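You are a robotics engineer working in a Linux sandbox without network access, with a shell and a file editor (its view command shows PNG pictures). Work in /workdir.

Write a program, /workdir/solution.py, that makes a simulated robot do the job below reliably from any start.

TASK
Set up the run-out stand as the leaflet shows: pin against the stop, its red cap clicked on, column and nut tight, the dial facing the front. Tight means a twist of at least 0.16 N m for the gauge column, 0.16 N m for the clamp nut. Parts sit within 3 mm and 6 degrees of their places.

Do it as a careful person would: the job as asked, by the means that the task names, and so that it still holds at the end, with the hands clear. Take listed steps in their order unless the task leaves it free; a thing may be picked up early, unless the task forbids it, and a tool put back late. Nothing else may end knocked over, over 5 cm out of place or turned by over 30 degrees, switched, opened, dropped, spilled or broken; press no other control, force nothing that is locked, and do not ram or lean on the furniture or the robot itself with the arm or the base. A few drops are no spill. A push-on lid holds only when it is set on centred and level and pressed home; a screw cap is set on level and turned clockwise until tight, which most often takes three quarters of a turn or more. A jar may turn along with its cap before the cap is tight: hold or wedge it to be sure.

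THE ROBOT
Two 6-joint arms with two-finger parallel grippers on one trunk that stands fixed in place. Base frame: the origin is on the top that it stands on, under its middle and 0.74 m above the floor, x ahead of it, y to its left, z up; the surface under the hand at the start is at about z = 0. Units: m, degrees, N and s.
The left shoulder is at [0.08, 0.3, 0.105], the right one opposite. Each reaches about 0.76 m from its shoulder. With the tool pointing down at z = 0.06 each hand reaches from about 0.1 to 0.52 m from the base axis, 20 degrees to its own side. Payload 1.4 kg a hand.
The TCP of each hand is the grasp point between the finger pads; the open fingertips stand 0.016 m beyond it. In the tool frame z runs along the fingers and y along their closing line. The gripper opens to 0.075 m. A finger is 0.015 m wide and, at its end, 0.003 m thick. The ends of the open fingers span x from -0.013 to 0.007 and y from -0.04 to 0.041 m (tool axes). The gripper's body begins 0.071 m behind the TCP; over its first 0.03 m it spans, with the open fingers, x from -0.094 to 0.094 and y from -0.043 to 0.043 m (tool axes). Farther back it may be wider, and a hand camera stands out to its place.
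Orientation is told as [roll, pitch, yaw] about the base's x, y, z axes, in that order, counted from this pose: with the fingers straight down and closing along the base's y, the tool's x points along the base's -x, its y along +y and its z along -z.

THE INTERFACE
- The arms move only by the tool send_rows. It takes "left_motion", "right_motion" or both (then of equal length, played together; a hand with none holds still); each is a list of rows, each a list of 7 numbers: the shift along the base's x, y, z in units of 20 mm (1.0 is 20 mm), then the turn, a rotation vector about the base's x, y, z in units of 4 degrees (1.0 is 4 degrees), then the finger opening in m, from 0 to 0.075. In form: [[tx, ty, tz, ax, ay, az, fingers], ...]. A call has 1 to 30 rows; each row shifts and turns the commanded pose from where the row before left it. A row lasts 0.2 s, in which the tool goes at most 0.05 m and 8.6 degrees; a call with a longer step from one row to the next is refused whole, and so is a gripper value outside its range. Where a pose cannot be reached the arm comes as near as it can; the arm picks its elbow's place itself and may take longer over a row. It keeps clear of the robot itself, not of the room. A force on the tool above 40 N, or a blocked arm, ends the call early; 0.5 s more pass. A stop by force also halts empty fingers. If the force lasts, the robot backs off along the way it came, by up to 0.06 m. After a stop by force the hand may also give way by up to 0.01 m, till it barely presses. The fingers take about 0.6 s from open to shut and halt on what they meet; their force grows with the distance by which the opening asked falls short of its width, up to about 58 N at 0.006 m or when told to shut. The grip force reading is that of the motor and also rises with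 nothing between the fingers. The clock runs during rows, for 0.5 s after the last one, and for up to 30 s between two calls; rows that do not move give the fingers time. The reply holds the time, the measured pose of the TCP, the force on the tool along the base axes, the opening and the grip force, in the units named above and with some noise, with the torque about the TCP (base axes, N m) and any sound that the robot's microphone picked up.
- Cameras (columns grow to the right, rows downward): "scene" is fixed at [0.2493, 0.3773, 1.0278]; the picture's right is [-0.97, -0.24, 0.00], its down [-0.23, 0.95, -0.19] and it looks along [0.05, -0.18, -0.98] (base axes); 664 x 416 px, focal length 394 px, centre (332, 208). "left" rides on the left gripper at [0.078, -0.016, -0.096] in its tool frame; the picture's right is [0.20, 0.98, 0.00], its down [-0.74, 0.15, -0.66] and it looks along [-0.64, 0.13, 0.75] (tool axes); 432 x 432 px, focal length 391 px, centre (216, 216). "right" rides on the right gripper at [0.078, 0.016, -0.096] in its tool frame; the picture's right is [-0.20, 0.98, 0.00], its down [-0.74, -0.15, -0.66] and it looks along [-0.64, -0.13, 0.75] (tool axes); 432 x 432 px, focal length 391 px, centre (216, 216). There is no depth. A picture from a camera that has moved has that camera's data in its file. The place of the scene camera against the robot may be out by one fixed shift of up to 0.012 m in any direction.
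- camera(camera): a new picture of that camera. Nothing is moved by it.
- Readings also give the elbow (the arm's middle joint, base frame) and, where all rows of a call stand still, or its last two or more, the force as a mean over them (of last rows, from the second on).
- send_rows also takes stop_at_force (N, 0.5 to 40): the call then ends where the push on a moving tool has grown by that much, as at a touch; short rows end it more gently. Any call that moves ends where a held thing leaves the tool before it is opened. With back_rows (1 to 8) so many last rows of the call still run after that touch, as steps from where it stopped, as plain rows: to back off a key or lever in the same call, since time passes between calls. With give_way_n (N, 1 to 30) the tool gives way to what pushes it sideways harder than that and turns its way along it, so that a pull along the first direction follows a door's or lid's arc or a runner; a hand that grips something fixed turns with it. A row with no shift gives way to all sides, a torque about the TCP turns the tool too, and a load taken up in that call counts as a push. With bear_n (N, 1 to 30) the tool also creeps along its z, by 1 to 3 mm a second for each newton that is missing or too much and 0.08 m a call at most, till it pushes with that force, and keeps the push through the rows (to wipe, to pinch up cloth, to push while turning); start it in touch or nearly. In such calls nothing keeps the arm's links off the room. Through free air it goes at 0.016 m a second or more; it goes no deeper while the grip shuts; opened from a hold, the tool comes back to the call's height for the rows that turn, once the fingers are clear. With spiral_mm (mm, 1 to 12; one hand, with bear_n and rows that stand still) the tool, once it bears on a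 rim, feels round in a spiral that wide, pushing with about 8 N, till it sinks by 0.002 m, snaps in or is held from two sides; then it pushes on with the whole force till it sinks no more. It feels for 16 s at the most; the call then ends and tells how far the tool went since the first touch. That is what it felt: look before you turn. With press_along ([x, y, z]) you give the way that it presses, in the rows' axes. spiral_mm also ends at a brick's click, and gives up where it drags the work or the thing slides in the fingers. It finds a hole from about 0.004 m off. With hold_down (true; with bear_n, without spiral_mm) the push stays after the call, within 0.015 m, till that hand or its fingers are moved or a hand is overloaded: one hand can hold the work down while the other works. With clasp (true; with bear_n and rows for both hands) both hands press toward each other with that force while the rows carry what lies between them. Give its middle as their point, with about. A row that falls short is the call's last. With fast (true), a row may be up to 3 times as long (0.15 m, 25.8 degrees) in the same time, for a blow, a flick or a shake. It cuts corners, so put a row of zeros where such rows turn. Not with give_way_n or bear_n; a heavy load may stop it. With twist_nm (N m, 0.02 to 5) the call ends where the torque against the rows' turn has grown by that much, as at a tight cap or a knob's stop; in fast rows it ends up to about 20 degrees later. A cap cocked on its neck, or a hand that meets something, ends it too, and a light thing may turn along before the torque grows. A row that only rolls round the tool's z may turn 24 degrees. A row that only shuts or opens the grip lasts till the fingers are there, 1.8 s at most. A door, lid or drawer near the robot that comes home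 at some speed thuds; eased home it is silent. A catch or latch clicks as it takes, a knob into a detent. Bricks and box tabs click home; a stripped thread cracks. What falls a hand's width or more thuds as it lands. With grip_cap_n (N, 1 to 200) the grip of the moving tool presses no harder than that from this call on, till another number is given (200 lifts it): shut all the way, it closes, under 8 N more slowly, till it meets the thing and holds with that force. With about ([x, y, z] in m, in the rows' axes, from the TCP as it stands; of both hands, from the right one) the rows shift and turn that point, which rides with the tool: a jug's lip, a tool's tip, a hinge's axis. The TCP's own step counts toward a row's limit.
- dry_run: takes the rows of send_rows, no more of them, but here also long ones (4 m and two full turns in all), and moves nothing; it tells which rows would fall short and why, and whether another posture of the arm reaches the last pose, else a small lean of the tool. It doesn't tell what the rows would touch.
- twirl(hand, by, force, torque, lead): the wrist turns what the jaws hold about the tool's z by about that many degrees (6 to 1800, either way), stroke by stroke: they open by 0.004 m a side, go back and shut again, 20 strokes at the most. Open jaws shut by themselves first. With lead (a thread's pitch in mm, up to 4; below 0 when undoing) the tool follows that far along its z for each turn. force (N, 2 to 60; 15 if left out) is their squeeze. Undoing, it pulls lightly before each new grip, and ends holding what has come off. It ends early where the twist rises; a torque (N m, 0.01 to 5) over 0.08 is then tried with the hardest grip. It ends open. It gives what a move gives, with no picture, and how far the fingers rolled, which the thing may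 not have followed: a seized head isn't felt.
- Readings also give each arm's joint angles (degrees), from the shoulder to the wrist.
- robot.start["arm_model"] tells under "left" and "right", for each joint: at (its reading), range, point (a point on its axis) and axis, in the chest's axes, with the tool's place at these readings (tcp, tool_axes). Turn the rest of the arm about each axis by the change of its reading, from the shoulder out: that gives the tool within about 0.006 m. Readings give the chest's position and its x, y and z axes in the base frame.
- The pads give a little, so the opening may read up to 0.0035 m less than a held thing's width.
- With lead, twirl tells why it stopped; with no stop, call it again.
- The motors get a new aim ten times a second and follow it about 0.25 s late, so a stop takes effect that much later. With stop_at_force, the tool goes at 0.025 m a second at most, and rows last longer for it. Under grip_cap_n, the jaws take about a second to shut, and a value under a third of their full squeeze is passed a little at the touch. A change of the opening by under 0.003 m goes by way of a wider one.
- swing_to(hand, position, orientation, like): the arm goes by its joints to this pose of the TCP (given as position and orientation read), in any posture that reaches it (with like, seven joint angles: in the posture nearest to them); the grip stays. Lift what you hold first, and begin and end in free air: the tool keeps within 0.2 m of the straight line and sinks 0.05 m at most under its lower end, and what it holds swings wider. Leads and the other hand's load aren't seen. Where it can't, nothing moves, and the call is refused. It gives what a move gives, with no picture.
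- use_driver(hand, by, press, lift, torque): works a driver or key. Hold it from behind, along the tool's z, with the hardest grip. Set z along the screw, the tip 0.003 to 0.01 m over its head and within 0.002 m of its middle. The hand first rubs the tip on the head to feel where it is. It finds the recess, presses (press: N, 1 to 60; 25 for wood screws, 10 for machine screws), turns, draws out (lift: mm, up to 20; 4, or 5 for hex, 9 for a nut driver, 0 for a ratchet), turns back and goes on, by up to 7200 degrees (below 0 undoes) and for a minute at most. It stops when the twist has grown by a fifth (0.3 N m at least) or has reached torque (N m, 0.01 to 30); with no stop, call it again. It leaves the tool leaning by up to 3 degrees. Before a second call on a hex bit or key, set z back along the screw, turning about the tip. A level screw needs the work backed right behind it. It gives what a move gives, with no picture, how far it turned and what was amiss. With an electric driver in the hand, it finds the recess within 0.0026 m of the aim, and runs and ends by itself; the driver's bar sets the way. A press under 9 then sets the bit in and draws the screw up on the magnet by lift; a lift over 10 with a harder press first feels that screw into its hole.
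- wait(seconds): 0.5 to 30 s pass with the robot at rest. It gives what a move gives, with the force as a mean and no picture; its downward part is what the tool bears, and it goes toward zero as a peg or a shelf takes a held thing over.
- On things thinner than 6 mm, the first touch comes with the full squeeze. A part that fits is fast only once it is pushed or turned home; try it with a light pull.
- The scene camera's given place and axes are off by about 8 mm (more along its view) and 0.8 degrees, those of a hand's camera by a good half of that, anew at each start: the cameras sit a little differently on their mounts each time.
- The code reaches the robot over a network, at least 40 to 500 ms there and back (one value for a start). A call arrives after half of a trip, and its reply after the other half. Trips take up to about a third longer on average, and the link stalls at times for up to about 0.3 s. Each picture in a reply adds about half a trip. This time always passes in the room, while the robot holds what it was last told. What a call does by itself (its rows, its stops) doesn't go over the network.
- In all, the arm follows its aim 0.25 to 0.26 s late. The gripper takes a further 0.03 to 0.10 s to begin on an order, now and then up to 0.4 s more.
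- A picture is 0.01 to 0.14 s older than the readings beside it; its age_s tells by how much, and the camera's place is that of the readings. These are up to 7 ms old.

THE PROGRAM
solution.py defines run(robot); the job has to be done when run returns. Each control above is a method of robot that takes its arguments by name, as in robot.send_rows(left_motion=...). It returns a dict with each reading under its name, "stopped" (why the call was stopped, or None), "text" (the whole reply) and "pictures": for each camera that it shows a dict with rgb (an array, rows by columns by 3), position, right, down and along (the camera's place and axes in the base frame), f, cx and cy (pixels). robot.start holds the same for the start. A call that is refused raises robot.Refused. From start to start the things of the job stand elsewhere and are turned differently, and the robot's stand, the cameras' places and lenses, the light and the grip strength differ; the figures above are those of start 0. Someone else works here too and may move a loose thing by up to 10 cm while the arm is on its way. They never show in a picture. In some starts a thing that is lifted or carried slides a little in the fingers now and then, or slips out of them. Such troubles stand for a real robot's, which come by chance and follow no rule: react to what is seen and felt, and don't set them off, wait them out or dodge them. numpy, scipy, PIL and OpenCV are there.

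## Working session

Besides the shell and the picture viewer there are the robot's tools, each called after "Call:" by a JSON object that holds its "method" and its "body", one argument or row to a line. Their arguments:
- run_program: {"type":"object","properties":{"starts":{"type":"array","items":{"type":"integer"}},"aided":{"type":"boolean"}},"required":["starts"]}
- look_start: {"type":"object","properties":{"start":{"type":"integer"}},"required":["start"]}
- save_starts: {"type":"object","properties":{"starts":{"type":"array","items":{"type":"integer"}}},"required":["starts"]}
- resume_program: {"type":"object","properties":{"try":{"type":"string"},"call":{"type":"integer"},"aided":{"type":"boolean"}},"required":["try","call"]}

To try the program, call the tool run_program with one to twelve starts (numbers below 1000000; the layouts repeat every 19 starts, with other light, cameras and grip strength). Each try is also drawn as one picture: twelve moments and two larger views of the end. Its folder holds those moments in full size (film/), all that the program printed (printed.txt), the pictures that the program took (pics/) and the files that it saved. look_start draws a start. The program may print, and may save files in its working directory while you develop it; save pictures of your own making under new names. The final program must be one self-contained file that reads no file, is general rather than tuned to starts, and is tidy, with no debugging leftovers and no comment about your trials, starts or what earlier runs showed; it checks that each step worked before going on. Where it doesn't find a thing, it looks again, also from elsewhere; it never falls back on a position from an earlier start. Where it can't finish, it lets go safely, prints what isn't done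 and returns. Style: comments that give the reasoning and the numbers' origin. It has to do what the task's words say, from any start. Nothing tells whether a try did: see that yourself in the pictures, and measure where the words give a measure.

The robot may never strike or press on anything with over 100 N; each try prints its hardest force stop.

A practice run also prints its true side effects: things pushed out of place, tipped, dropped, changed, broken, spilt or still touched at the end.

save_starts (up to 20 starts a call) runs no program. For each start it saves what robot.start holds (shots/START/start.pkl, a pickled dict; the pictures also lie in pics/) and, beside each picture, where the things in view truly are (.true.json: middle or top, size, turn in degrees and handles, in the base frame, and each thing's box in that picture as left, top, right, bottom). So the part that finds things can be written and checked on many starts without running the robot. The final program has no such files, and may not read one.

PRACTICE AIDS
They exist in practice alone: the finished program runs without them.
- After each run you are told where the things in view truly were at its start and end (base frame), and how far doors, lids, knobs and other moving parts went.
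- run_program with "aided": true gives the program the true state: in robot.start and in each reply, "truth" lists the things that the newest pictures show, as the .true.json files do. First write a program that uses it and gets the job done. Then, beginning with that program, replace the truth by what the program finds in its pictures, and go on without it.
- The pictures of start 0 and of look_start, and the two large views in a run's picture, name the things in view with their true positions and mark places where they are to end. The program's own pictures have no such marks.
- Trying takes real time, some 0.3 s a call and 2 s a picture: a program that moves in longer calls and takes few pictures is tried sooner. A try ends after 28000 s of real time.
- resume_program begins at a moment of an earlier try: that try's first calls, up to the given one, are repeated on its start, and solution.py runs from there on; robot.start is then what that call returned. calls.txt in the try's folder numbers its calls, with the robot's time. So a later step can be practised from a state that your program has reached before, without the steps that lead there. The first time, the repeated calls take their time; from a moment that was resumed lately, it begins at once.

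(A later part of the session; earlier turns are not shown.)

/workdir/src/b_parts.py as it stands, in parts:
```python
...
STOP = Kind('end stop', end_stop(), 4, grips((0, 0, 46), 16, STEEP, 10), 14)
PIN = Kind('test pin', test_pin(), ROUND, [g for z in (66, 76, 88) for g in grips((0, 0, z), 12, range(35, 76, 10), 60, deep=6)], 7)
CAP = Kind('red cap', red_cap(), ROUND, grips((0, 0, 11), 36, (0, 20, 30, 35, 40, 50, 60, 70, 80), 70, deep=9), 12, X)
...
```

```bash
cd /workdir && cat src/e_hand.py src/f_bench.py
```

```text
# ---------------------------------------------------------------- moving one hand

class Hand:
    """Takes true poses and postures, and turns them into rows for the motors."""
    MOST_LAG = np.r_[[8 * MM] * 3, [2.5 * DEG] * 3]     # more than this is not friction but an obstacle

    def __init__(self, robot, side):
        self.robot, self.side, self.arm = robot, side, Arm(robot.start, side)
        self.note(robot.start)
        self.aim, self.opening = self.read, OPEN        # the commanded pose is followed in the readings' terms
        self.lag = np.zeros(6)                          # how far the command must lead the reading at rest
        self.nominal = inv(self.read) @ camera_pose(robot.start['pictures'][side])
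        self.survey = Survey(self.arm, self.nominal)

    def note(self, reply):
        self.reply, self.read = reply, read_pose(reply, self.side)
        self.q, self.gap = self.arm.solve(self.read), reply[self.side + '_finger_gap']
        self.force = np.array(reply[self.side + '_contact_force'])

    @property
    def tool(self):
        return self.survey.tool(self.q)

    def reading(self, T):
        """What the motors read when the tool truly is at T."""
        return self.arm.chain(self.survey.motor_joints(T))[0]

    def _rows(self, aims):
        rows = []
        for before, aim in zip([self.aim, *aims], aims):
            step = difference(before, aim)
            count = int(max(np.linalg.norm(step[:3]) / 0.048, np.linalg.norm(step[3:]) / (8.4 * DEG))) + 1
            rows += count * [[*(step[:3] / 0.02 / count).tolist(), *(step[3:] / (4 * DEG) / count).tolist(), self.opening]]
        return rows

    def send(self, aims, **options):
        """One row for each commanded pose; gives the reason if they did not all run."""
        rows, self.aim = self._rows(aims), aims[-1]
        for first in range(0, len(rows), 30):
            self.note(self.robot.send_rows(**{self.side + '_motion': rows[first:first + 30]}, **options))
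            if set(self.reply) - set(self.robot.start) - {'left_mean force', 'right_mean force'}: log('   KEYS', self.reply['text'][-400:])  #dbg
            short = [key for key in self.reply if key.startswith(self.side + ' hand')]
            if self.reply['stopped'] or short:
                self.aim, self.lag = self.read, np.zeros(6)       # the robot drops the rest of the command
                log('   STOP', self.reply['stopped'], short)  #dbg
                return self.reply['stopped'] or short[0]

    def must(self, aims, **options):
        stopped = self.send(aims, **options)
        if stopped:
            raise Setback('the arm did not get through: ' + stopped)

    def grip(self, opening, **options):
        self.opening = float(np.clip(opening, 0, OPEN))
        self.send([self.aim] * 2, **options)

    def paced(self, postures, speed):
        """Poses along straight lines in joint space that ease in and out; speed is in metres a row."""
        fine = np.concatenate([np.linspace(a, b, 40) for a, b in zip(postures, postures[1:])])
        poses = self.arm.chain(fine)[0]
        swing = np.linalg.norm(np.diff(poses[:, :3, :3], axis=0), axis=(1, 2)) / 2 ** 0.5
        way = np.r_[0, np.cumsum(np.maximum(np.linalg.norm(np.diff(poses[:, :3, 3], axis=0), axis=1), 0.27 * swing))]
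        marks = [0.0]
        while marks[-1] < way[-1]:
            marks.append(marks[-1] + min(speed, 0.004 + 0.45 * min(1.6 * marks[-1], way[-1] - marks[-1])))
        return self.arm.chain(np.stack([np.interp(marks[1:] or marks, way, joint) for joint in fine.T], 1))[0]

    def allowed(self, aims):
        """Whether the robot, which keeps clear of itself, would go all this way."""
        rows = [[*(s[:3] / 0.02).tolist(), *(s[3:] / (4 * DEG)).tolist(), self.opening]
                for s in map(difference, [self.aim, *aims], aims)]
        try:
            return 'short' not in self.robot.dry_run(**{self.side + '_motion': rows})['text']
        except self.robot.Refused:
            return False

    def line(self, T, step=0.008, **options):
        """Straight to a true pose, in rows of that length at the most."""
        goal = moved(self.reading(T), self.lag)
        way = difference(self.aim, goal)
        count = int(max(np.linalg.norm(way[:3]), 0.2 * np.linalg.norm(way[3:])) / step) + 1
        self.must([moved(self.aim, way * (i + 1) / count) for i in range(count)], **options)

    def settle(self, T, point=(0, 0, 0), within=0.0004, tries=7):
        """Come to rest at T: the joints stick and sag, so the command is led on by what the readings miss.

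        The miss is judged at a point given in tool axes.
        """
        want = self.reading(T)
        self.line(T)
        for _ in range(tries):
            miss = difference(self.read, want)
            log('     settle', six(miss), six(self.lag))  #dbg
            if np.linalg.norm(apply(self.read, point) - apply(want, point)) < within and np.linalg.norm(miss[3:]) < 0.4 * DEG:
                break
            self.lag = np.clip(self.lag + 0.5 * miss, -self.MOST_LAG, self.MOST_LAG)
            self.must([moved(want, self.lag + 0.3 * miss)])

    def look(self):
        picture = self.robot.camera(camera=self.side)['pictures'][self.side]
        self.read = camera_pose(picture) @ inv(self.nominal)
        self.q = self.arm.solve(self.read)
        view = View(picture, self.q, self.gap)
        view.set_hand(self.survey.mount)
        return view

    def seat_camera(self, view):
        """Fit the fingers in a picture: that tells where the camera sits on the hand."""
        mount, covariance = self.survey.mount_prior
        to_tool = carried(inv(mount))
        covariance = to_tool @ covariance @ to_tool.T
        match = View(view.picture, view.q, view.gap).match(fingers(view.gap), inv(mount), covariance)
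        if match and match.score > 0.45:
            to_camera = carried(inv(match.pose))
            covariance = np.linalg.inv(np.linalg.inv(covariance) + 0.1 * match.H)   # neighbouring points err alike
            self.survey.mount_prior = (inv(match.pose), to_camera @ covariance @ to_camera.T)
            self.survey.adjust(2)
            return True
        return False


# ---------------------------------------------------------------- keeping clear

def robot_body(hands, idle):
    """The camera mast at the origin, the feet of both arms, and the arm that does not work."""
    body = Shape().lathe([(55, 0, 0), (55, 60, 0), (25, 120, 0), (25, 900, 0)])
    for hand in hands:
        body.fill(Shape().block((-38, -101, 0), (38, 101, 22)).lathe([(45, 0, 0), (45, 140, 0)]), frame(p=hand.arm.foot))
    tool, _, joints = idle.arm.chain(idle.q)
    for a, b in zip(joints[1:4] / MM, joints[2:5] / MM):
        body.block(np.minimum(a, b) - 40, np.maximum(a, b) + 40)
    return body.fill(Shape().block((-95, -60, -170), (100, 60, 16)), tool)


def hand_balls(gap):
    """Balls (centre, radius) in tool axes that fill the fingers, the gripper's body and the camera."""
    balls = []
    for z in (14, 7, 0, -8, -17, -27, -39, -52):
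        back, front, inner, outer = (np.interp(-z, -FINGER[:, 0], column) for column in FINGER.T[1:])
        r = (outer - inner) / 2
        for x in np.linspace(back + r, front - r, 2 + int((front - back) / 25)):
            balls += [(x, side * (gap / 2 / MM + inner + r), z, r) for side in (-1, 1)]
    balls += [(x, y, -91, 20) for x in (-76, -48, -20, 8) for y in (-25, 25)]
    balls += [(45, 0, -104, 28), (76, -16, -102, 22), (76, 16, -102, 22), (-44, 0, -130, 45)]
    return np.array(balls) * MM


def shape_balls(shape, pose):
    """Points all over a shape's solids, as balls of no size."""
    points = []
    for corners in shape.corners:
        corners = corners[::1 + len(corners) // 13]
        for a, b in itertools.combinations(corners, 2):
            points += list(np.linspace(a, b, 2 + int(np.linalg.norm(b - a) / 0.012)))
    points, kept = np.array(points), []
    far = np.linalg.norm(points - points.mean(0), axis=1)
    while len(kept) < 60 and far.max() > 0.004:
        kept.append(points[far.argmax()])
        far = np.minimum(far if len(kept) > 1 else np.inf, np.linalg.norm(points - kept[-1], axis=1))
    return np.c_[apply(pose, kept), np.zeros(len(kept))]


class Space:
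    """How much room the arm has among given obstacles, and ways that keep it."""
    FAR = 0.04                                  # more room than this is of no interest
    TRAVEL = [0.4, 0.4, 0.3, 0.2, 0.2, 0.1]     # how far each joint moves the hand, in metres a radian

    def __init__(self, hand, obstacles, gap, load=None):
        self.hand, self.survey, self.obstacles = hand, hand.survey, obstacles
        self.balls = hand_balls(gap) if load is None else np.r_[hand_balls(gap), load]

    def room(self, q):
        """For each posture, the least distance to an obstacle or the table."""
        tool, _, joints = self.hand.arm.chain(self.survey.true_joints(q))
        links = [(1 - s) * joints[:, i] + s * joints[:, i + 1] for i, s in ((2, 0.3), (2, 0.5), (2, 0.75), (3, 0), (3, 1))]
        centres = np.concatenate([self.balls[:, :3] @ tool[:, :3, :3].transpose(0, 2, 1) + tool[:, None, :3, 3],
                                  np.stack(links, 1)], 1)
        radii = np.broadcast_to(np.r_[self.balls[:, 3], [0.045] * len(links)], centres.shape[:2])
        room = np.minimum(centres[..., 2] - radii, self.FAR)
        low, high = centres.min(1) - 0.045 - self.FAR, centres.max(1) + 0.045 + self.FAR
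        for corners, planes in zip(self.obstacles.corners, self.obstacles.solids):
            near = (low < corners.max(0)).all(1) & (high > corners.min(0)).all(1)
            if near.any():
                outside = np.maximum(corners.min(0) - centres[near], centres[near] - corners.max(0)).max(2)
                close = outside - radii[near] < self.FAR
                outside[close] = np.maximum(outside[close], (centres[near][close] @ planes[:, :3].T + planes[:, 3]).max(1))
                room[near] = np.minimum(room[near], outside - radii[near])
        # The camera on its stalk can also meet the upper arm.
        upper, eye = unit(joints[:, 2] - joints[:, 1]), tool[:, :3, 3] + tool[:, :3, :3] @ self.survey.mount[:3, 3] - joints[:, 1]
        along = np.clip((eye * upper).sum(1, keepdims=True), 0, self.hand.arm.links[0])
        return np.minimum(room.min(1), np.linalg.norm(eye - along * upper, axis=1) - 0.065)

    def cost(self, poses, spare=0.008):
        """For each row of poses that the tool is to pass: 0 if easy, more if tight, inf if not possible."""
        q = self.survey.motor_joints(poses)
        margin = self.hand.arm.margin(q).min(1)
        cost, ok = np.full(len(q), np.inf), margin > 2
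        if ok.any():
            room = self.room(q[ok].reshape(-1, 6)).reshape(-1, q.shape[1]).min(1)
            cost[ok] = np.where(room > 0.1 * spare, 6 * np.maximum(0, 1 - room / spare) ** 2, np.inf)
            cost[ok] += 2 * np.maximum(0, 1 - margin[ok] / 10) ** 2
        return cost

    def _raised(self, q, up, inward):
        """A posture higher up and nearer to the arm's foot; the tool tilts where the wrist runs out."""
        arm = self.hand.arm
        T = shifted(arm.chain(q)[0], up * Z - inward * about(Z, q[0] / DEG)[:, 0])
        return np.clip(arm.solve(T), arm.limits[:, 0] + 3 * DEG, arm.limits[:, 1] - 3 * DEG)

    def _price(self, route, least):
        dense = np.concatenate([np.linspace(a, b, 2 + int(abs(b - a).max() / (2.5 * DEG))) for a, b in zip(route, route[1:])])
        steps = np.linalg.norm(np.diff(dense, axis=0) * self.TRAVEL, axis=1)
        way, room = np.r_[0, np.cumsum(steps)], self.room(dense)
        # The tool strays by up to a centimetre when it moves fast, less where it eases in and out.
        need = np.minimum(0.02, np.minimum(room[0] + 0.3 * way, room[-1] + 0.3 * (way[-1] - way)))
        return np.inf if room.min() < least else way[-1] + 3 * np.maximum(0, need - room).max() / 0.02

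    def routes(self, goal):
        """Lists of postures from where the arm is to the goal, the easy ones first."""
        start = self.hand.q
        least = min(0.008, *self.room(np.array([start, goal]))) - 0.002
        fine = 0.25 + np.linalg.norm((goal - start) * self.TRAVEL)
        heights = [self.hand.arm.chain(q)[0][2, 3] for q in (start, goal)]
        options, poor = [[start, goal]], []
        for inward, up in itertools.product((0, 0.06, 0.14), (0.02, 0.05, 0.09, 0.14, 0.2)):
            a, b = (self._raised(q, max(heights) + up - z, inward) for q, z in zip((start, goal), heights))
            first, last = (self._raised(q, min(up, 0.05), 0) for q in (start, goal))
            options += [start, a, goal], [start, b, goal], [start, a, b, goal], [start, first, a, b, last, goal]
        for route in options:
            if not np.isnan(route).any():
                price = self._price(route, least)
                if price < fine:
                    yield route
                elif price < np.inf:
                    poor.append((price, route))
        for _, route in sorted(poor, key=lambda entry: entry[0]):
            yield route

    def go(self, T, speed=0.035, then=()):
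        """Go to a true pose by a free way, if the robot would also go on from there to further poses."""
        goal = self.survey.motor_joints(T)
        if self.hand.arm.margin(goal) > 1:
            for route in itertools.islice(self.routes(goal), 5):
                aims = self.hand.paced(route, speed)
                if self.hand.allowed([*aims[::-1 - len(aims) // 24][::-1], *map(self.hand.reading, then)]):
                    self.hand.lag = np.zeros(6)
                    self.hand.must(aims)
                    return True
                log('   route refused')  #dbg
        log('   no route')  #dbg
        return False

    def viewpoints(self, target, toward, distance, below=0.2):
        """Tool poses, best first, from which the camera looks at a point from a given direction.

        below sets the point that far (as a slope) from the picture's middle, away from the fingers.
        """
        heading = bearing(target - self.hand.arm.foot)
        grid = np.array(list(itertools.product(range(-105, 106, 15), range(-50, 41, 10), (-25, 0, 25))))
        R = about(Z, heading) @ Rotation.from_euler('ZYX', grid, degrees=True).as_matrix() @ DOWN
        mount = self.survey.mount
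        sight = R @ mount[:3, :3] @ unit([0, -below, 1])
        poses = np.tile(np.eye(4), (len(R), 1, 1))
        poses[:, :3, :3], poses[:, :3, 3] = R, target - distance * sight - R @ mount[:3, 3]
        q = self.survey.motor_joints(poses)
        cost = np.arccos(np.clip(-sight @ toward, -1, 1)) / (10 * DEG) + 0.3 * abs(q - self.hand.q).sum(1)
        cost[~(self.hand.arm.margin(q) > 4)] = np.inf
        order = np.argsort(cost)[:min(60, np.isfinite(cost).sum())]
        cost = cost[order] + self.cost(poses[order, None], 0.03) * 2
        return [poses[order[i]] for i in np.argsort(cost) if cost[i] < np.inf]


# ---------------------------------------------------------------- what is known to be where

class Thing:
    """Loose, it has a key in the survey; fitted, a seat on the plate; in the hand, neither."""

    def __init__(self, kind):
        self.kind, self.key, self.seat = kind, None, None


class Bench:
    """The map of the table, as one hand sees it."""
    GOOD = 0.45         # the share of a thing's edge that must be found to believe in it

    def __init__(self, hand, body):
        self.hand, self.survey, self.body = hand, hand.survey, body
        self.things, self.plate = [], Thing(PLATE)
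        self.held, self.hold = None, None       # the thing in the hand, and its pose in the tool's frame
        self.keys = itertools.count()

    def pose(self, thing):
        return self.survey.poses[thing.key] if thing.seat is None else self.pose(self.plate) @ thing.seat

    def enter(self, thing, pose, covariance):
        """Put a thing on the map, or anew after it may have moved."""
        thing.key, thing.seat = next(self.keys), None
        self.survey.place(thing.key, pose, covariance)
        if thing not in self.things:
            self.things.append(thing)
        return thing

    def fitted(self):
        return [thing for thing in self.things if thing.seat is not None]

    def stand(self, but=None):
        """The plate and all that sits on it, as one shape."""
        shape = Shape().join(PLATE.shape, np.eye(4))
        for thing in self.fitted():
            if thing is not but:
                shape.join(thing.kind.shape, thing.seat)
        return shape

    def solids(self, but=(), seen_from=np.eye(4)):
        shape = Shape()
        for thing in self.things:
            if thing not in but and thing is not self.held:
                shape.fill(thing.kind.shape, inv(seen_from) @ self.pose(thing))
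        return shape

    def screens(self, view, but):
        """All that may hide something in a picture, in the camera's frame."""
        shape = self.solids(but, self.survey.camera(view.q))
        if self.held and self.held not in but:
            shape.fill(self.held.kind.shape, inv(self.survey.mount) @ self.hold)
        return shape

    def sunk(self, thing):
        """How far a thing must rise to be out of the holder."""
        holder = [other for other in self.things if other.kind is HOLDER]
        foot = self.pose(thing)[:3, 3]
        inside = holder and HOLDER.shape.distance(apply(inv(self.pose(holder[0])), foot)) < -0.003
        return HOLDER_TOP * MM - foot[2] if inside else 0.0

    def rests(self, kind):
        """Places where a part can stand while the hand takes a new grip."""
        obstacles = self.solids([thing for thing in self.things if thing.kind is kind and thing.seat is None][:1]).fill(self.body, np.eye(4))
        ring = [self.hand.arm.foot + r * about(Z, a)[:, 0] for r in (0.22, 0.28, 0.34) for a in range(-100, 101, 8)]
        room = np.minimum(obstacles.distance(np.array(ring) + 0.01 * Z), 0.11) - 0.01 * abs(np.array(ring)[:, 1] - self.pose(self.plate)[1, 3])
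        spot = ring[room.argmax()]
        poses = [frame(about(Z, a), spot) for a in np.arange(0, 360 / len(kind.turns), 45)]
        if kind in (CAP, NUT):      # up on the holder, the hand can come at a flat part from the side
            poses += [self.pose(thing) @ at(x, 0, HOLDER_TOP) for thing in self.things if thing.kind is HOLDER for x in (-62, 62)]
        middle = kind.middle + [0, 0, 0.005]
        return [Place(pose, Z, 0) for pose in poses if obstacles.distance(apply(pose, middle)) > 0.008]

    def space(self, gap=None, but=(), loaded=True):
        load = shape_balls(self.held.kind.shape, self.hold) if self.held and loaded else None
        gap = max(self.hand.gap, self.hand.opening) if gap is None else gap
        return Space(self.hand, self.solids(but).fill(self.body, np.eye(4)), gap, load)

    def sight(self, view, thing):
        """Look for a loose thing, or the whole stand, where the map has it; a good match refines the map."""
        whole = thing is self.plate
        shape = self.stand() if whole else thing.kind.shape
        expected, covariance = self.survey.expect(view.q, thing.key)
        match = view.match(shape, expected, covariance, self.screens(view, [thing] + (self.fitted() if whole else [])))
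        if match: log('  sight', thing.kind.name, 'score %.2f len %d' % (match.score, match.length), six(offset(expected, match.pose)), snap(thing.kind.name, view, [(shape, match.pose)]))  #dbg
        if match and match.score > self.GOOD:
            self.survey.add(thing.key, view.q, match)
            return match

    def inspect(self, target, heading, slant, distance):
        """A picture of a point, from a heading (0 is the arm's side) and a slant from the vertical."""
        toward = about(Z, bearing(self.hand.arm.foot - target) + heading) @ about(Y, slant) @ Z
        space = self.space()
        if any(space.go(T) for T in space.viewpoints(target, toward, distance)[:3]):
            return self.hand.look()
```

```bash
cd /workdir && cat src/h_fitter.py; cat dev/debug.py dev/seed.py dev/x3.py dev/build.py dev/t10.py dev/t11.py dev/mont.py
```

```text
# ---------------------------------------------------------------- picking up and fitting

BACK = at(0, 0, -45)        # from here the camera sees a part just beyond the fingertips
PLAY = 0.02                 # how much wider than a part the fingers come to it
HOVER = 0.014               # the gap at which a part is first held over its place

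# A place for a part: its pose, the direction from which it is entered, and how far the part slides in.
Place = namedtuple('Place', 'pose way depth')
# One carry: the grip, and the turns of the part under which it is taken and set down.
Carry = namedtuple('Carry', 'cost grip taken set')


class Planner:
    """Finds grips that serve at both ends of a carry, and rests for a change of grip where there are none."""
    REGRIP = 7.0        # the cost of one more carry

    def __init__(self, bench, thing):
        self.bench, self.kind, self.survey = bench, thing.kind, bench.survey
        self.spaces = {(width, play): bench.space(width + play, [thing], False)
                       for width in {grip.width for grip in thing.kind.grips} for play in (PLAY, PLAY / 2)}
        self.liking = np.array([grip.cost for grip in thing.kind.grips])

    def access(self, place, play):
        """For each grip and each turn of the part, what it costs to have the hand on it at a place."""
        costs = []
        for grip in self.kind.grips:
            space, T = self.spaces[grip.width, play], place.pose @ self.kind.turns @ grip.pose
            out = (place.depth + HOVER) * place.way
            cost = space.cost(np.stack([T, shifted(T, out / 2), shifted(T, out), T @ between(np.eye(4), BACK, 0.5), T @ BACK], 1))
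            for i in np.flatnonzero(np.isfinite(cost)):
                eye = (T[i] @ BACK @ self.survey.mount)[:3, 3]
                cost[i] += 1.5 * space.obstacles.hides(T[i:i + 1, :3, 3], eye)[0] + 0.3 * abs(self.survey.motor_joints(T[i])[4:]).sum()
            costs.append(cost)
        return np.array(costs)

    def carries(self, taking, setting, weight):
        total = taking + (setting.min(1) + weight * self.liking)[:, None]
        return [Carry(total[g, i], self.kind.grips[g], self.kind.turns[i], self.kind.turns[setting[g].argmin()])
                for g, i in zip(*np.unravel_index(np.argsort(total, None)[:20], total.shape)) if total[g, i] < np.inf]

    def first_leg(self, start, goal):
        """The place to which the part goes next, and the carries to there, best first."""
        taking, setting = self.access(start, PLAY), self.access(goal, PLAY / 2)
        direct = self.carries(taking, setting, 1)
        best = direct[0].cost if direct else np.inf
        if best < self.REGRIP + 1:
            return goal, direct
        rests = self.bench.rests(self.kind)
        tables = [self.access(rest, PLAY) for rest in rests]
        holds = np.array([table.min(1) for table in tables])
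        onward = (holds + setting.min(1) + self.liking).min(1)
        hops = (holds[:, None] + holds + 0.2 * self.liking).min(2) + self.REGRIP
        for _ in range(2):
            onward = np.minimum(onward, (hops + onward).min(1))
        totals = (holds + taking.min(1) + 0.2 * self.liking).min(1) + self.REGRIP + onward
        log(' plan', self.kind.name, 'direct %.1f' % best, 'via', np.sort(totals)[:4])  #dbg
        # Each leg pays again for the little room that a flat part leaves the fingertips; that is no reason against it.
        if totals.min() - 4 < best:
            return rests[totals.argmin()], self.carries(taking, tables[totals.argmin()], 0.2)
        return goal, direct


class Fitter:
    """Takes a part from where it is to its place."""

    def __init__(self, bench):
        self.bench, self.hand, self.survey = bench, bench.hand, bench.survey

    def pick(self, thing, plans):
        """Take a thing up by the first plan that the arm can get to; gives that plan."""
        bench, hand = self.bench, self.hand
        rise = (bench.sunk(thing) + HOVER) * Z
        for plan in plans:
            hand.opening, T = min(OPEN, plan.grip.width + PLAY), bench.pose(thing) @ plan.taken @ plan.grip.pose
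            if bench.space().go(T @ BACK, then=[T, shifted(T, rise)]):
                break
        else:
            raise Setback('the arm cannot get at the ' + thing.kind.name)
        log(' pick', thing.kind.name, 'cost %.2f' % plan.cost, show(plan.grip.pose), (hand.q / DEG).round())  #dbg
        for _ in range(3):
            view = hand.look()
            match = bench.sight(view, thing)
            if not match:
                raise Missing('the %s is not where it was' % thing.kind.name)
            pose = self.survey.camera(view.q) @ match.pose @ plan.taken
            T = pose @ plan.grip.pose
            if np.linalg.norm((T @ BACK)[:3, 3] - hand.tool[:3, 3]) < 0.008:
                break
            hand.line(T @ BACK)
        hand.line(T @ at(0, 0, -5))
        hand.settle(T, within=0.0007)
        hold = inv(hand.tool) @ pose
        hand.grip(0)
        log('  gripped', hand.gap, hand.reply[hand.side + '_grip_force'], six(offset(inv(plan.grip.pose), hold)))  #dbg
        if not -0.005 < hand.gap - plan.grip.width < 0.002:
            hand.grip(plan.grip.width + PLAY)
            hand.line(T @ BACK)
            raise Missing('the fingers shut to %.0f mm on the %s' % (hand.gap / MM, thing.kind.name))
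        # The pads centre the part and square it up, but leave it as it was in their own plane.
        slid = offset(np.eye(4), hold @ plan.grip.pose) * [1, 0, 1, 0, 1, 0]
        bench.held, bench.hold = thing, nudge(np.eye(4), slid) @ inv(plan.grip.pose)
        self.grip_score = None
        hand.line(shifted(T, rise), 0.006)
        self.check_hold(hand.look())
        return plan

    def check_hold(self, view):
        """See how the part lies in the fingers now; it may have slid between the pads."""
        bench = self.bench
        kind, to_part = bench.held.kind, carried(bench.hold)
        expected, screens = inv(self.survey.mount) @ bench.hold, bench.screens(view, [bench.held])
        match = view.match(kind.shape, expected, to_part @ doubt([1, 0.4, 1], [0.7, 1.5, 0.7]) @ to_part.T, screens)
        if match: log('  hold', 'score %.2f len %d' % (match.score, match.length), six(offset(np.eye(4), self.survey.mount @ match.pose @ inv(bench.hold))), self.hand.gap, snap('hold', view, [(kind.shape, match.pose)]))  #dbg
        if match and match.score > 0.3:
            bench.hold = self.survey.mount @ match.pose

    def plate_here(self, view):
        """The plate's pose as this very picture has it, so that what is left of the arm's errors cancels."""
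        bench = self.bench
        expected, covariance = self.survey.expect(view.q, bench.plate.key)
        match = view.match(bench.stand(), expected, 2 * covariance + doubt([0.7, 0.7, 0.3], 0.1), bench.screens(view, [bench.plate] + bench.fitted()))
        if match: log('  plate', 'score %.2f len %d' % (match.score, match.length), six(offset(expected, match.pose)), snap('plate', view, [(bench.stand(), match.pose)] + ([(bench.held.kind.shape, inv(self.survey.mount) @ bench.hold)] if bench.held else [])))  #dbg
        return self.survey.camera(view.q) @ (match.pose if match and match.score > 0.3 else expected)

    def line_up(self, seat):
        """Bring the held part to just before its place; gives the tool's pose at home and the way out."""
        bench, hand, kind = self.bench, self.hand, self.bench.held.kind
        plate = bench.pose(bench.plate)
        way = plate[:3, :3] @ kind.way
        if not bench.space().go(shifted(plate @ seat @ inv(bench.hold), (kind.depth + HOVER) * way), 0.025):
            raise Setback('the arm cannot bring the %s to its place' % kind.name)
        for _ in range(5):
            view = hand.look()
            self.check_hold(view)
            plate = self.plate_here(view)
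            home = plate @ seat @ inv(bench.hold)
            near = shifted(home, (kind.depth + 0.004) * way)
            miss = difference(hand.tool @ bench.hold, near @ bench.hold)
            log('  miss', six(miss))  #dbg
            hand.settle(near, bench.hold[:3, 3])
            if np.linalg.norm(miss[:3]) < 0.0012:
                break
        return home, way

    def slide(self, home, way, depth, press=0.004):
        """Let the part go in, by short steps; gives the distance by which it stays short of home."""
        hand, tip = self.hand, self.bench.hold[:3, 3]
        level = short = (apply(hand.tool, tip) - apply(home, tip)) @ way
        while level > -press and short - level < press + 0.003:
            level = max(-press, level - (0.002 if short > depth - 0.005 else 0.005))
            want = shifted(home, level * way)
            hand.line(want, 0.003)
            miss = apply(want, tip) - apply(hand.tool, tip)
            short = level - miss @ way
            log('     slide level %.1f short %.1f' % (level / MM, short / MM), ((miss - way * (miss @ way)) / MM).round(1), six(difference(hand.tool, want))[3:], hand.force, hand.reply[hand.side + '_moment'])  #dbg
            if short > depth - 0.001:       # still free, so a miss to the side is the arm's own
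                hand.lag[:3] += 0.6 * (miss - way * (miss @ way))
        return short

    def release(self, width):
        """Take the push off, open, and draw back; gives the part's pose as it was let go."""
        bench, hand = self.bench, self.hand
        T = hand.tool
        hand.line(T)
        pose = T @ bench.hold
        hand.grip(width + PLAY / 2)
        bench.held = None
        hand.line(T @ BACK, 0.006)
        return pose

    def check_seat(self, thing, seat):
        bench, view = self.bench, self.hand.look()
        thing.seat = seat
        plate = inv(self.survey.camera(view.q)) @ self.plate_here(view)
        match = view.match(thing.kind.shape, plate @ seat, doubt([1, 1, 3], 1.5), bench.screens(view, [thing]))
        if match: log('  seat', 'score %.2f len %d' % (match.score, match.length), six(offset(plate @ seat, match.pose)), snap('seat', view, [(thing.kind.shape, match.pose)]))  #dbg

    def set_down(self, pose, width):
        """Stand the held part on a rest."""
        bench, hand, thing = self.bench, self.hand, self.bench.held
        if not bench.space().go(shifted(pose @ inv(bench.hold), HOVER * Z), 0.025):
            raise Setback('the arm cannot set the %s down' % thing.kind.name)
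        self.check_hold(hand.look())
        home = pose @ inv(bench.hold)
        hand.settle(shifted(home, 0.004 * Z), within=0.001)
        self.slide(home, Z, 0, 0.002)
        left = self.release(width)
        bench.enter(thing, frame(pose[:3, :3], [*left[:2, 3], pose[2, 3]]), doubt(1.5, 1))

    def fit(self, thing, seat):
        bench, kind = self.bench, thing.kind
        for _ in range(4):
            plate = bench.pose(bench.plate)
            goal = Place(plate @ seat, plate[:3, :3] @ kind.way, kind.depth)
            place, carries = Planner(bench, thing).first_leg(Place(bench.pose(thing), Z, bench.sunk(thing)), goal)
            plan = self.pick(thing, carries)
            if place is goal:
                break
            self.set_down(place.pose @ plan.set, plan.grip.width)
        home, way = self.line_up(seat @ plan.set)
        short = self.slide(home, way, kind.depth, 0.012 if kind is CAP else 0.004)
        self.release(plan.grip.width)
        self.check_seat(thing, seat)
import pickle as _pickle, time as _time
np.set_printoptions(precision=2,suppress=True,linewidth=200)
_LOG=[None,0,_time.time()]
def log(*a):
    if _LOG[0] is None: _LOG[0]=open('log.txt','w')
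    print('[%4d]'%(_time.time()-_LOG[2]),*a,file=_LOG[0],flush=True)
def six(v): return (np.asarray(v)*np.r_[[1000]*3,[1/DEG]*3]).round(2)
def show(T): return '%s %s'%((T[:3,3]*1000).round(1),Rotation.from_matrix(T[:3,:3]).as_euler('xyz',degrees=True).round(1))
def draw(view,items,scale=2):
    im=cv2.resize(np.ascontiguousarray(view.rgb[:,:,::-1]),None,fx=scale,fy=scale,interpolation=cv2.INTER_CUBIC)
    for k,(shape,pose) in enumerate(items):
        P=view.trace(shape,pose)[0]
        for u in (view.pixels(apply(pose,P))+0.5)*scale-0.5:
            cv2.circle(im,(int(round(u[0]*4)),int(round(u[1]*4))),3,[(0,255,255),(255,0,255),(255,255,0),(0,0,255)][k%4],-1,cv2.LINE_AA,2)
    return im
def snap(tag,view,items):
    _LOG[1]+=1
    cv2.imwrite('d%03d_%s.jpg'%(_LOG[1],tag.replace(' ','_')),draw(view,items)[::-1,::-1][100:],[1,88])
    return _LOG[1]
KINDS={'stand base':PLATE,'vee block':VEE,'end stop':STOP,'stepped test pin':PIN,'guide rod':ROD,'height sleeve':SLEEVE,'gauge arm':ARM,'dial gauge':DIAL,'turning cap':CAP,'gauge column':COLUMN,'clamp nut':NUT,'gauge holder':HOLDER,'leaflet':LEAFLET}
def truth_list(t): return t['things'] if isinstance(t,dict) else t
def truth_pose(t): return frame(about(Z,t['yaw']),[*t['centre'][:2],t['foot_top_z'][0]])
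def seeded(robot):
    T=truth_list(robot.start['truth']);hands=[Hand(robot,s) for s in('left','right')]
    TB=truth_pose([t for t in T if t['name']=='stand base'][0])
    h,idle=hands if TB[1,3]>0 else hands[::-1]
    for k in hands:
        k.must(k.paced([k.q,np.clip(k.arm.solve(shifted(k.read,0.05*Z)),k.arm.limits[:,0]+.05,k.arm.limits[:,1]-.05),np.r_[k.q[0],np.radians([-25,95,85,0,0])]],0.03))
    b=Bench(h,robot_body(hands,idle));b.enter(b.plate,TB,doubt([15,15,0.5],[0.2,0.2,3]))
    def seed(T,fix):
        for t in T:
            k=KINDS.get(t['name'])
            if k and k is not PLATE:
                loose=k in(PIN,ROD,DIAL)
                b.enter(Thing(k),fix@truth_pose(t),doubt([4,4,0.5],[1.5,1.5,3] if loose else [.2,.2,3]))
    seed(T,np.eye(4))
    b.inspect(b.pose([t for t in b.things if t.kind is VEE][0])[:3,3],0,30,0.25)
    for g in (0.075,0.045,0.02):
        h.grip(g);log('seat',h.seat_camera(h.look()),six(offset(h.nominal,h.survey.mount)))
    h.opening=OPEN
    for az,el,d,pt in [(0,35,.26,(0,0)),(70,35,.22,(0,0)),(60,55,.16,(0,20)),(0,10,.2,(0,0)),(0,60,.18,(0,-33)),(-60,55,.16,(0,20)),(-90,35,.2,(0,0))]:
        v=b.inspect(apply(b.pose(b.plate),np.r_[pt,22]*MM),az,el,d)
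        if v: b.sight(v,b.plate)
    log('errors',h.survey.errors/DEG)
    b.things=[b.plate];b.fix=b.pose(b.plate)@inv(TB);b.fix=frame(about(Z,bearing(b.fix[:3,0])));b.fix[:2,3]=(b.pose(b.plate)[:3,3]-b.fix[:3,:3]@TB[:3,3])[:2]
    seed(T,b.fix)
    return b
def reseed(b,thing):
    T=[t for t in truth_list(b.hand.robot.camera(camera='scene')['truth'])+truth_list(b.hand.robot.camera(camera=b.hand.side)['truth']) if KINDS.get(t['name']) is thing.kind]
    if T:
        t=min(T,key=lambda t:np.linalg.norm((b.fix@truth_pose(t))[:3,3]-b.pose(thing)[:3,3]));log('reseed',t)
        b.enter(thing,b.fix@truth_pose(t),doubt([4,4,0.5],[.2,.2,3]))
def true_seat(b,kind):
    T=truth_list(b.hand.robot.camera(camera='scene')['truth'])+truth_list(b.hand.robot.camera(camera=b.hand.side)['truth'])
    B=[t for t in T if t['name']=='stand base']
    for t in {str(t['centre']):t for t in T if KINDS.get(t['name']) is kind}.values():
        if B: log('  TRUE',t['name'],(apply(inv(truth_pose(B[0])),t['centre'])*1000).round(),t['yaw']-B[0]['yaw'],t['tilt'],t['foot_top_z'],t['size'],'base',B[0]['centre'],B[0]['yaw'])
def run(robot):
    b=seeded(robot);f=Fitter(b)
    for kind,seat in STEPS[:5]:
        thing=[t for t in b.things if t.kind is kind and t.seat is None][0]
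        for _ in range(2):
            try: f.fit(thing,seat);true_seat(b,kind);break
            except Missing as e: log('MISSING',e);reseed(b,thing)
"""build.py [extra dev files...]  -> solution.py ; lib.py always = src only. Lines ending '#dbg' are dropped with --final."""
import sys,glob,re
final='--final' in sys.argv
src=''.join(open(f).read() for f in sorted(glob.glob('/workdir/src/*.py')))
clean=''.join(l for l in src.splitlines(True) if not l.rstrip().endswith('#dbg'))
dbg=open('/workdir/dev/debug.py').read()
open('/workdir/dev/lib.py','w').write(src+'\n'+dbg)
extra=''.join('\n'+open(f).read() for f in sys.argv[1:] if not f.startswith('--'))
if '--lib' not in sys.argv:
    open('/workdir/solution.py','w').write(clean if final else src+'\n'+dbg+extra)
from t11 import *
import lib
lib.log=lambda *a:None
for s in range(19):
    b=world(s);out=[];t0=time.time()
    for kind,seat in STEPS:
        th=[t for t in b.things if t.kind is kind and t.seat is None]
        if not th: out.append('    -    ');continue
        th=th[0];P=b.pose(b.plate);goal=Place(P@seat,P[:3,:3]@kind.way,kind.depth);tag=''
        for _ in range(3):
            pl,c=Planner(b,th).first_leg(Place(b.pose(th),Z,b.sunk(th)),goal)
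            if pl is goal: break
            tag+='H' if pl.pose[2,3]>0.03 else 'T';b.enter(th,pl.pose,doubt(1,1))
        th.seat=seat
        out.append('%1s%4.1f/%3d'%(tag,c[0].cost,round(angle(-Z,c[0].grip.pose[:3,2]))) if c else '   NONE  ')
    print('%2d'%s,*out,round(time.time()-t0,1))
from lib import *
import pickle,json,glob,time,sys
exec(open('/workdir/dev/seed.py').read())
class R: pass
def world(s):
    r=R();r.start=pickle.load(open(f'/workdir/shots/{s}/start.pkl','rb'));T={}
    for f in glob.glob(f'/workdir/shots/{s}/pics/*true.json'):
        for t in json.load(open(f))['things']: T[t['name']+str(t['centre'])]=t
    hands=[Hand(r,x) for x in('left','right')];h,idle=hands if s not in(10,14,15) else hands[::-1]
    idle.q=np.r_[idle.q[0],np.radians([-25,95,85,0,0])]
    b=Bench(h,robot_body(hands,idle))
    for t in T.values():
        k=KINDS.get(t['name'])
        if k: b.enter(b.plate if k is PLATE else Thing(k),truth_pose(t),doubt(1,1))
    return b
def why(b,sp,paths):
    q=b.survey.motor_joints(paths);m=b.hand.arm.margin(q);rm=sp.room(np.nan_to_num(q).reshape(-1,6)).reshape(m.shape)*1000
    i=np.argmax(np.minimum(m.min(1),rm.min(1)));return '%s %s %s'%(m[i].round().astype(int),rm[i].round().astype(int),np.nan_to_num(q[i,0]/DEG).round().astype(int))
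if __name__=='__main__':
  for a in sys.argv[1:]:
    s,n=map(int,a.split(':'));b=world(s)
    for kind,seat in STEPS[:n]:
        th=[t for t in b.things if t.kind is kind and t.seat is None]
        if th: th[0].seat=seat
    kind,seat=STEPS[n];th=[t for t in b.things if t.kind is kind and t.seat is None][0];P=b.pose(b.plate);way=P[:3,:3]@kind.way;print('start',s,kind.name)
    for g in kind.grips[::max(1,len(kind.grips)//4)]:
        T=b.pose(th)@kind.turns@g.pose;A=why(b,b.space(g.width+.02,[th]),np.stack([T,shifted(T,(kind.sunk+.015)*Z),T@BACK],1))
        T=P@seat@kind.turns@g.pose;B=why(b,b.space(g.width+.01,[th]),np.stack([T,shifted(T,(kind.depth+.014)*way),T@BACK],1))
        print('  tilt',round(angle(-Z,g.pose[:3,2])),'pick',A,'| place',B)
import sys,cv2,numpy as np
def mont(files,out,cols=3,scale=1.0,rot=True,crop=None):
    ims=[]
    for f in files:
        im=cv2.imread(f) if isinstance(f,str) else f
        if rot: im=im[::-1,::-1]
        if crop: im=im[crop[1]:crop[3],crop[0]:crop[2]]
        im=cv2.resize(im,None,fx=scale,fy=scale,interpolation=cv2.INTER_CUBIC if scale>1 else cv2.INTER_AREA)
        if isinstance(f,str): cv2.putText(im,f.split('/')[-1][:-4],(3,12),0,0.45,(0,255,255),1)
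        ims.append(im)
    h=max(i.shape[0] for i in ims);w=max(i.shape[1] for i in ims)
    rows=(len(ims)+cols-1)//cols
    M=np.zeros((rows*h,cols*w,3),np.uint8)
    for i,im in enumerate(ims): M[i//cols*h:i//cols*h+im.shape[0],i%cols*w:i%cols*w+im.shape[1]]=im
    cv2.imwrite(out,M)
if __name__=='__main__':
    mont(sys.argv[5:],sys.argv[1],int(sys.argv[2]),float(sys.argv[3]),sys.argv[4]=='r')
```

View /workdir/start0/pics/000_scene.png

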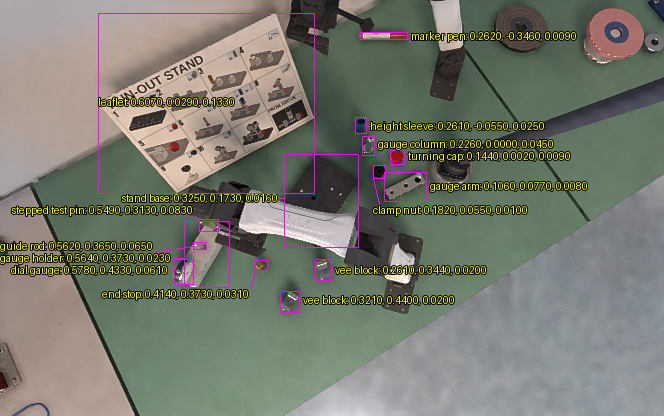

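```bash
cd /workdir && sed -i 's/grips((0, 0, z), 12, range(35, 76, 10), 60, deep=6)\]/grips((0, 0, z), 12, range(35, 76, 10), 60, deep=6) + grips((0, 0, z), 12, (-75, -65, -55), -65, deep=6, cost=0.5)]/' src/b_parts.py && python3 dev/build.py dev/seed.py dev/x3.py && ls tmp | head -80; cat shots/0/pics/000_scene.true.json | head -c 2500
```

```text
008_start15_fit.pkl
008_start1_fit.pkl
008_start9_fit.pkl
a.png
b.png
gbase.pkl
keepout.pkl
mounts.pkl
obs.pkl
sc0.png
sc1.png
sc2.png
sc3.png
{"time_s": 0.0, "things": [{"name": "stand base", "centre": [0.325, 0.173, 0.016], "size": [0.208, 0.132, 0.031], "yaw": -108.0, "tilt": 0, "foot_top_z": [0.0, 0.031], "box": [284, 154, 358, 247]}, {"name": "vee block", "centre": [0.261, 0.344, 0.02], "size": [0.026, 0.044, 0.04], "yaw": -147.0, "tilt": 0, "foot_top_z": [0.0, 0.04], "box": [315, 259, 331, 280]}, {"name": "vee block", "centre": [0.321, 0.44, 0.02], "size": [0.026, 0.044, 0.04], "yaw": -16.0, "tilt": 0, "foot_top_z": [0.0, 0.04], "box": [280, 291, 299, 312]}, {"name": "end stop", "centre": [0.414, 0.373, 0.031], "size": [0.016, 0.016, 0.062], "yaw": -122.0, "tilt": 0, "foot_top_z": [0.0, 0.062], "box": [255, 260, 267, 271]}, {"name": "stepped test pin", "centre": [0.549, 0.313, 0.083], "size": [0.012, 0.012, 0.15], "yaw": -104.0, "tilt": 0, "foot_top_z": [0.008, 0.158], "box": [199, 219, 218, 231]}, {"name": "guide rod", "centre": [0.562, 0.365, 0.065], "size": [0.01, 0.01, 0.094], "yaw": -104.0, "tilt": 0, "foot_top_z": [0.018, 0.112], "box": [193, 242, 206, 249]}, {"name": "height sleeve", "centre": [0.261, -0.055, 0.025], "size": [0.024, 0.024, 0.051], "yaw": -171.0, "tilt": 0, "foot_top_z": [0.0, 0.051], "box": [355, 117, 366, 133]}, {"name": "gauge arm", "centre": [0.106, 0.077, 0.008], "size": [0.03, 0.108, 0.016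], "yaw": 132.0, "tilt": 0, "foot_top_z": [0.0, 0.016], "box": [384, 172, 426, 201]}, {"name": "dial gauge", "centre": [0.578, 0.433, 0.061], "size": [0.056, 0.02, 0.109], "yaw": -92.0, "tilt": 0, "foot_top_z": [0.006, 0.115], "box": [174, 259, 193, 284]}, {"name": "turning cap", "centre": [0.144, 0.002, 0.009], "size": [0.036, 0.036, 0.017], "yaw": -136.0, "tilt": 0, "foot_top_z": [0.0, 0.017], "box": [390, 150, 404, 164]}, {"name": "gauge column", "centre": [0.226, 0.0, 0.045], "size": [0.028, 0.028, 0.09], "yaw": -128.0, "tilt": 0, "foot_top_z": [0.0, 0.09], "box": [362, 136, 374, 155]}, {"name": "clamp nut", "centre": [0.182, 0.055, 0.01], "size": [0.032, 0.032, 0.02], "yaw": -149.0, "tilt": 0, "foot_top_z": [0.0, 0.02], "box": [373, 165, 385, 178]}, {"name": "gauge holder", "centre": [0.564, 0.373, 0.023], "size": [0.176, 0.054, 0.046], "yaw": -104.0, "tilt": 0, "foot_top_z": [0.0, 0.046], "box": [184, 221, 229, 287]}, {"name": "marker pen", "centre": [0.262, -0.346, 0.009], "size": [0.135, 0.02, 0.018], "yaw": -165.0, "tilt": 0, "foot_top_z": [0.0, 0.018], "box": [360, 32, 407, 39]}, {"name": "leaflet", "centre": [0.607, 0.029, 0.133], "size": [0.42, 0.193, 0.265], "yaw":
```

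Call:
{"method": "run_program", "body": {
  "starts": [4,9],
  "aided": true
}}

```text
start 4: the program crashed; ended at 98 s after 86 calls; force stops 0; side effects: none; picture: runs/013_start4/film.png
truly, at the start (base frame, m): stand base middle [0.321, 0.165, 0.016], turned -128.0 degrees; vee block middle [0.281, 0.332, 0.02], turned -121.0 degrees; vee block middle [0.391, 0.454, 0.02], turned -89.0 degrees; end stop middle [0.327, 0.469, 0.031], turned -139.0 degrees; stepped test pin middle [0.489, 0.29, 0.083], turned -128.0 degrees; guide rod middle [0.522, 0.333, 0.065], turned -128.0 degrees; height sleeve middle [0.249, -0.042, 0.025], turned -105.0 degrees; gauge arm middle [0.1, 0.095, 0.008], turned 161.0 degrees; dial gauge middle [0.564, 0.389, 0.061], turned -116.0 degrees; turning cap middle [0.137, -0.024, 0.009], turned -145.0 degrees; gauge column middle [0.347, -0.008, 0.045], turned -114.0 degrees; clamp nut middle [0.22, 0.041, 0.01], turned -124.0 degrees; marker pen middle [0.262, -0.346, 0.009], turned -165.0 degrees; leaflet middle [0.583, 0.031, 0.133], turned -133.0 degrees; gauge holder middle [0.526, 0.34, 0.023], turned -128.0 degrees
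truly, at the end (base frame, m): stand base middle [0.321, 0.165, 0.016], turned -128.0 degrees; vee block middle [0.322, 0.222, 0.043], turned -128.0 degrees; vee block middle [0.506, 0.433, 0.022], turned -126.0 degrees; end stop middle [0.327, 0.469, 0.031], turned -139.0 degrees; stepped test pin middle [0.489, 0.29, 0.083], turned -128.0 degrees; height sleeve middle [0.249, -0.042, 0.025], turned -105.0 degrees; gauge arm middle [0.1, 0.095, 0.008], turned 161.0 degrees; dial gauge middle [0.564, 0.389, 0.061], turned -116.0 degrees; turning cap middle [0.137, -0.024, 0.009], turned -145.0 degrees; gauge column middle [0.347, -0.008, 0.045], turned -114.0 degrees; clamp nut middle [0.22, 0.041, 0.01], turned -124.0 degrees; gauge holder middle [0.526, 0.34, 0.023], turned -128.0 degrees; marker pen middle [0.262, -0.346, 0.009], turned -165.0 degrees; leaflet middle [0.582, 0.041, 0.133], turned -134.0 degrees
Traceback (most recent call last):
  File "solution.py", line 1354, in run
    try: f.fit(thing,seat);true_seat(b,kind);break
         ~~~~~^^^^^^^^^^^^
  File "solution.py", line 1285, in fit
    home, way = self.line_up(seat @ plan.set)
                ~~~~~~~~~~~~^^^^^^^^^^^^^^^^^
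  File "solution.py", line 1215, in line_up
    if not bench.space().go(shifted(plate @ seat @ inv(bench.hold), (kind.depth + HOVER) * way), 0.025):
           ~~~~~~~~~~~~~~~~^^^^^^^^^^^^^^^^^^^^^^^^^^^^^^^^^^^^^^^^^^^^^^^^^^^^^^^^^^^^^^^^^^^^^^^^^^^^
  File "solution.py", line 962, in go
    self.hand.must(aims)
    ~~~~~~~~~~~~~~^^^^^^
  File "solution.py", line 766, in must
    raise Setback('the arm did not get through: ' + stopped)
<run_path>.Setback: the arm did not get through: stopped in row 14 (left hand): the held thing left the tool; the commanded pose is now the measured one

start 9: the program ran to its end; ended at 310 s after 288 calls; force stops 0; side effects: none; picture: runs/013_start9/film.png
truly, at the start (base frame, m): stand base middle [0.3, 0.216, 0.016], turned -126.0 degrees; vee block middle [0.23, 0.381, 0.02], turned -141.0 degrees; vee block middle [0.388, 0.418, 0.02], turned -69.0 degrees; end stop middle [0.426, 0.537, 0.031], turned -125.0 degrees; stepped test pin middle [0.492, 0.25, 0.083], turned -132.0 degrees; guide rod middle [0.528, 0.29, 0.065], turned -132.0 degrees; height sleeve middle [0.193, -0.042, 0.025], turned -126.0 degrees; gauge arm middle [0.084, 0.164, 0.008], turned 143.0 degrees; dial gauge middle [0.575, 0.342, 0.061], turned -120.0 degrees; turning cap middle [0.166, 0.017, 0.009], turned -125.0 degrees; gauge column middle [0.243, 0.037, 0.045], turned -155.0 degrees; clamp nut middle [0.149, 0.091, 0.01], turned -144.0 degrees; marker pen middle [0.262, -0.346, 0.009], turned -165.0 degrees; leaflet middle [0.497, 0.012, 0.133], turned -127.0 degrees
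truly, at the end (base frame, m): stand base middle [0.3, 0.216, 0.016], turned -126.0 degrees; vee block middle [0.3, 0.272, 0.043], turned -126.0 degrees; vee block middle [0.247, 0.2, 0.043], turned -126.0 degrees; end stop middle [0.324, 0.304, 0.042], turned -126.0 degrees; stepped test pin middle [0.275, 0.238, 0.059], turned -36.0 degrees; guide rod middle [0.524, 0.292, 0.065], turned -135.0 degrees; height sleeve middle [0.193, -0.042, 0.025], turned -126.0 degrees; gauge arm middle [0.084, 0.164, 0.008], turned 143.0 degrees; dial gauge middle [0.574, 0.341, 0.061], turned -123.0 degrees; turning cap middle [0.232, 0.18, 0.059], turned 144.0 degrees; gauge column middle [0.243, 0.037, 0.045], turned -155.0 degrees; clamp nut middle [0.178, 0.102, 0.013], turned -132.0 degrees; marker pen middle [0.262, -0.346, 0.009], turned -165.0 degrees; leaflet middle [0.521, 0.001, 0.133], turned -126.0 degrees; gauge holder middle [0.53, 0.297, 0.023], turned -136.0 degrees
```

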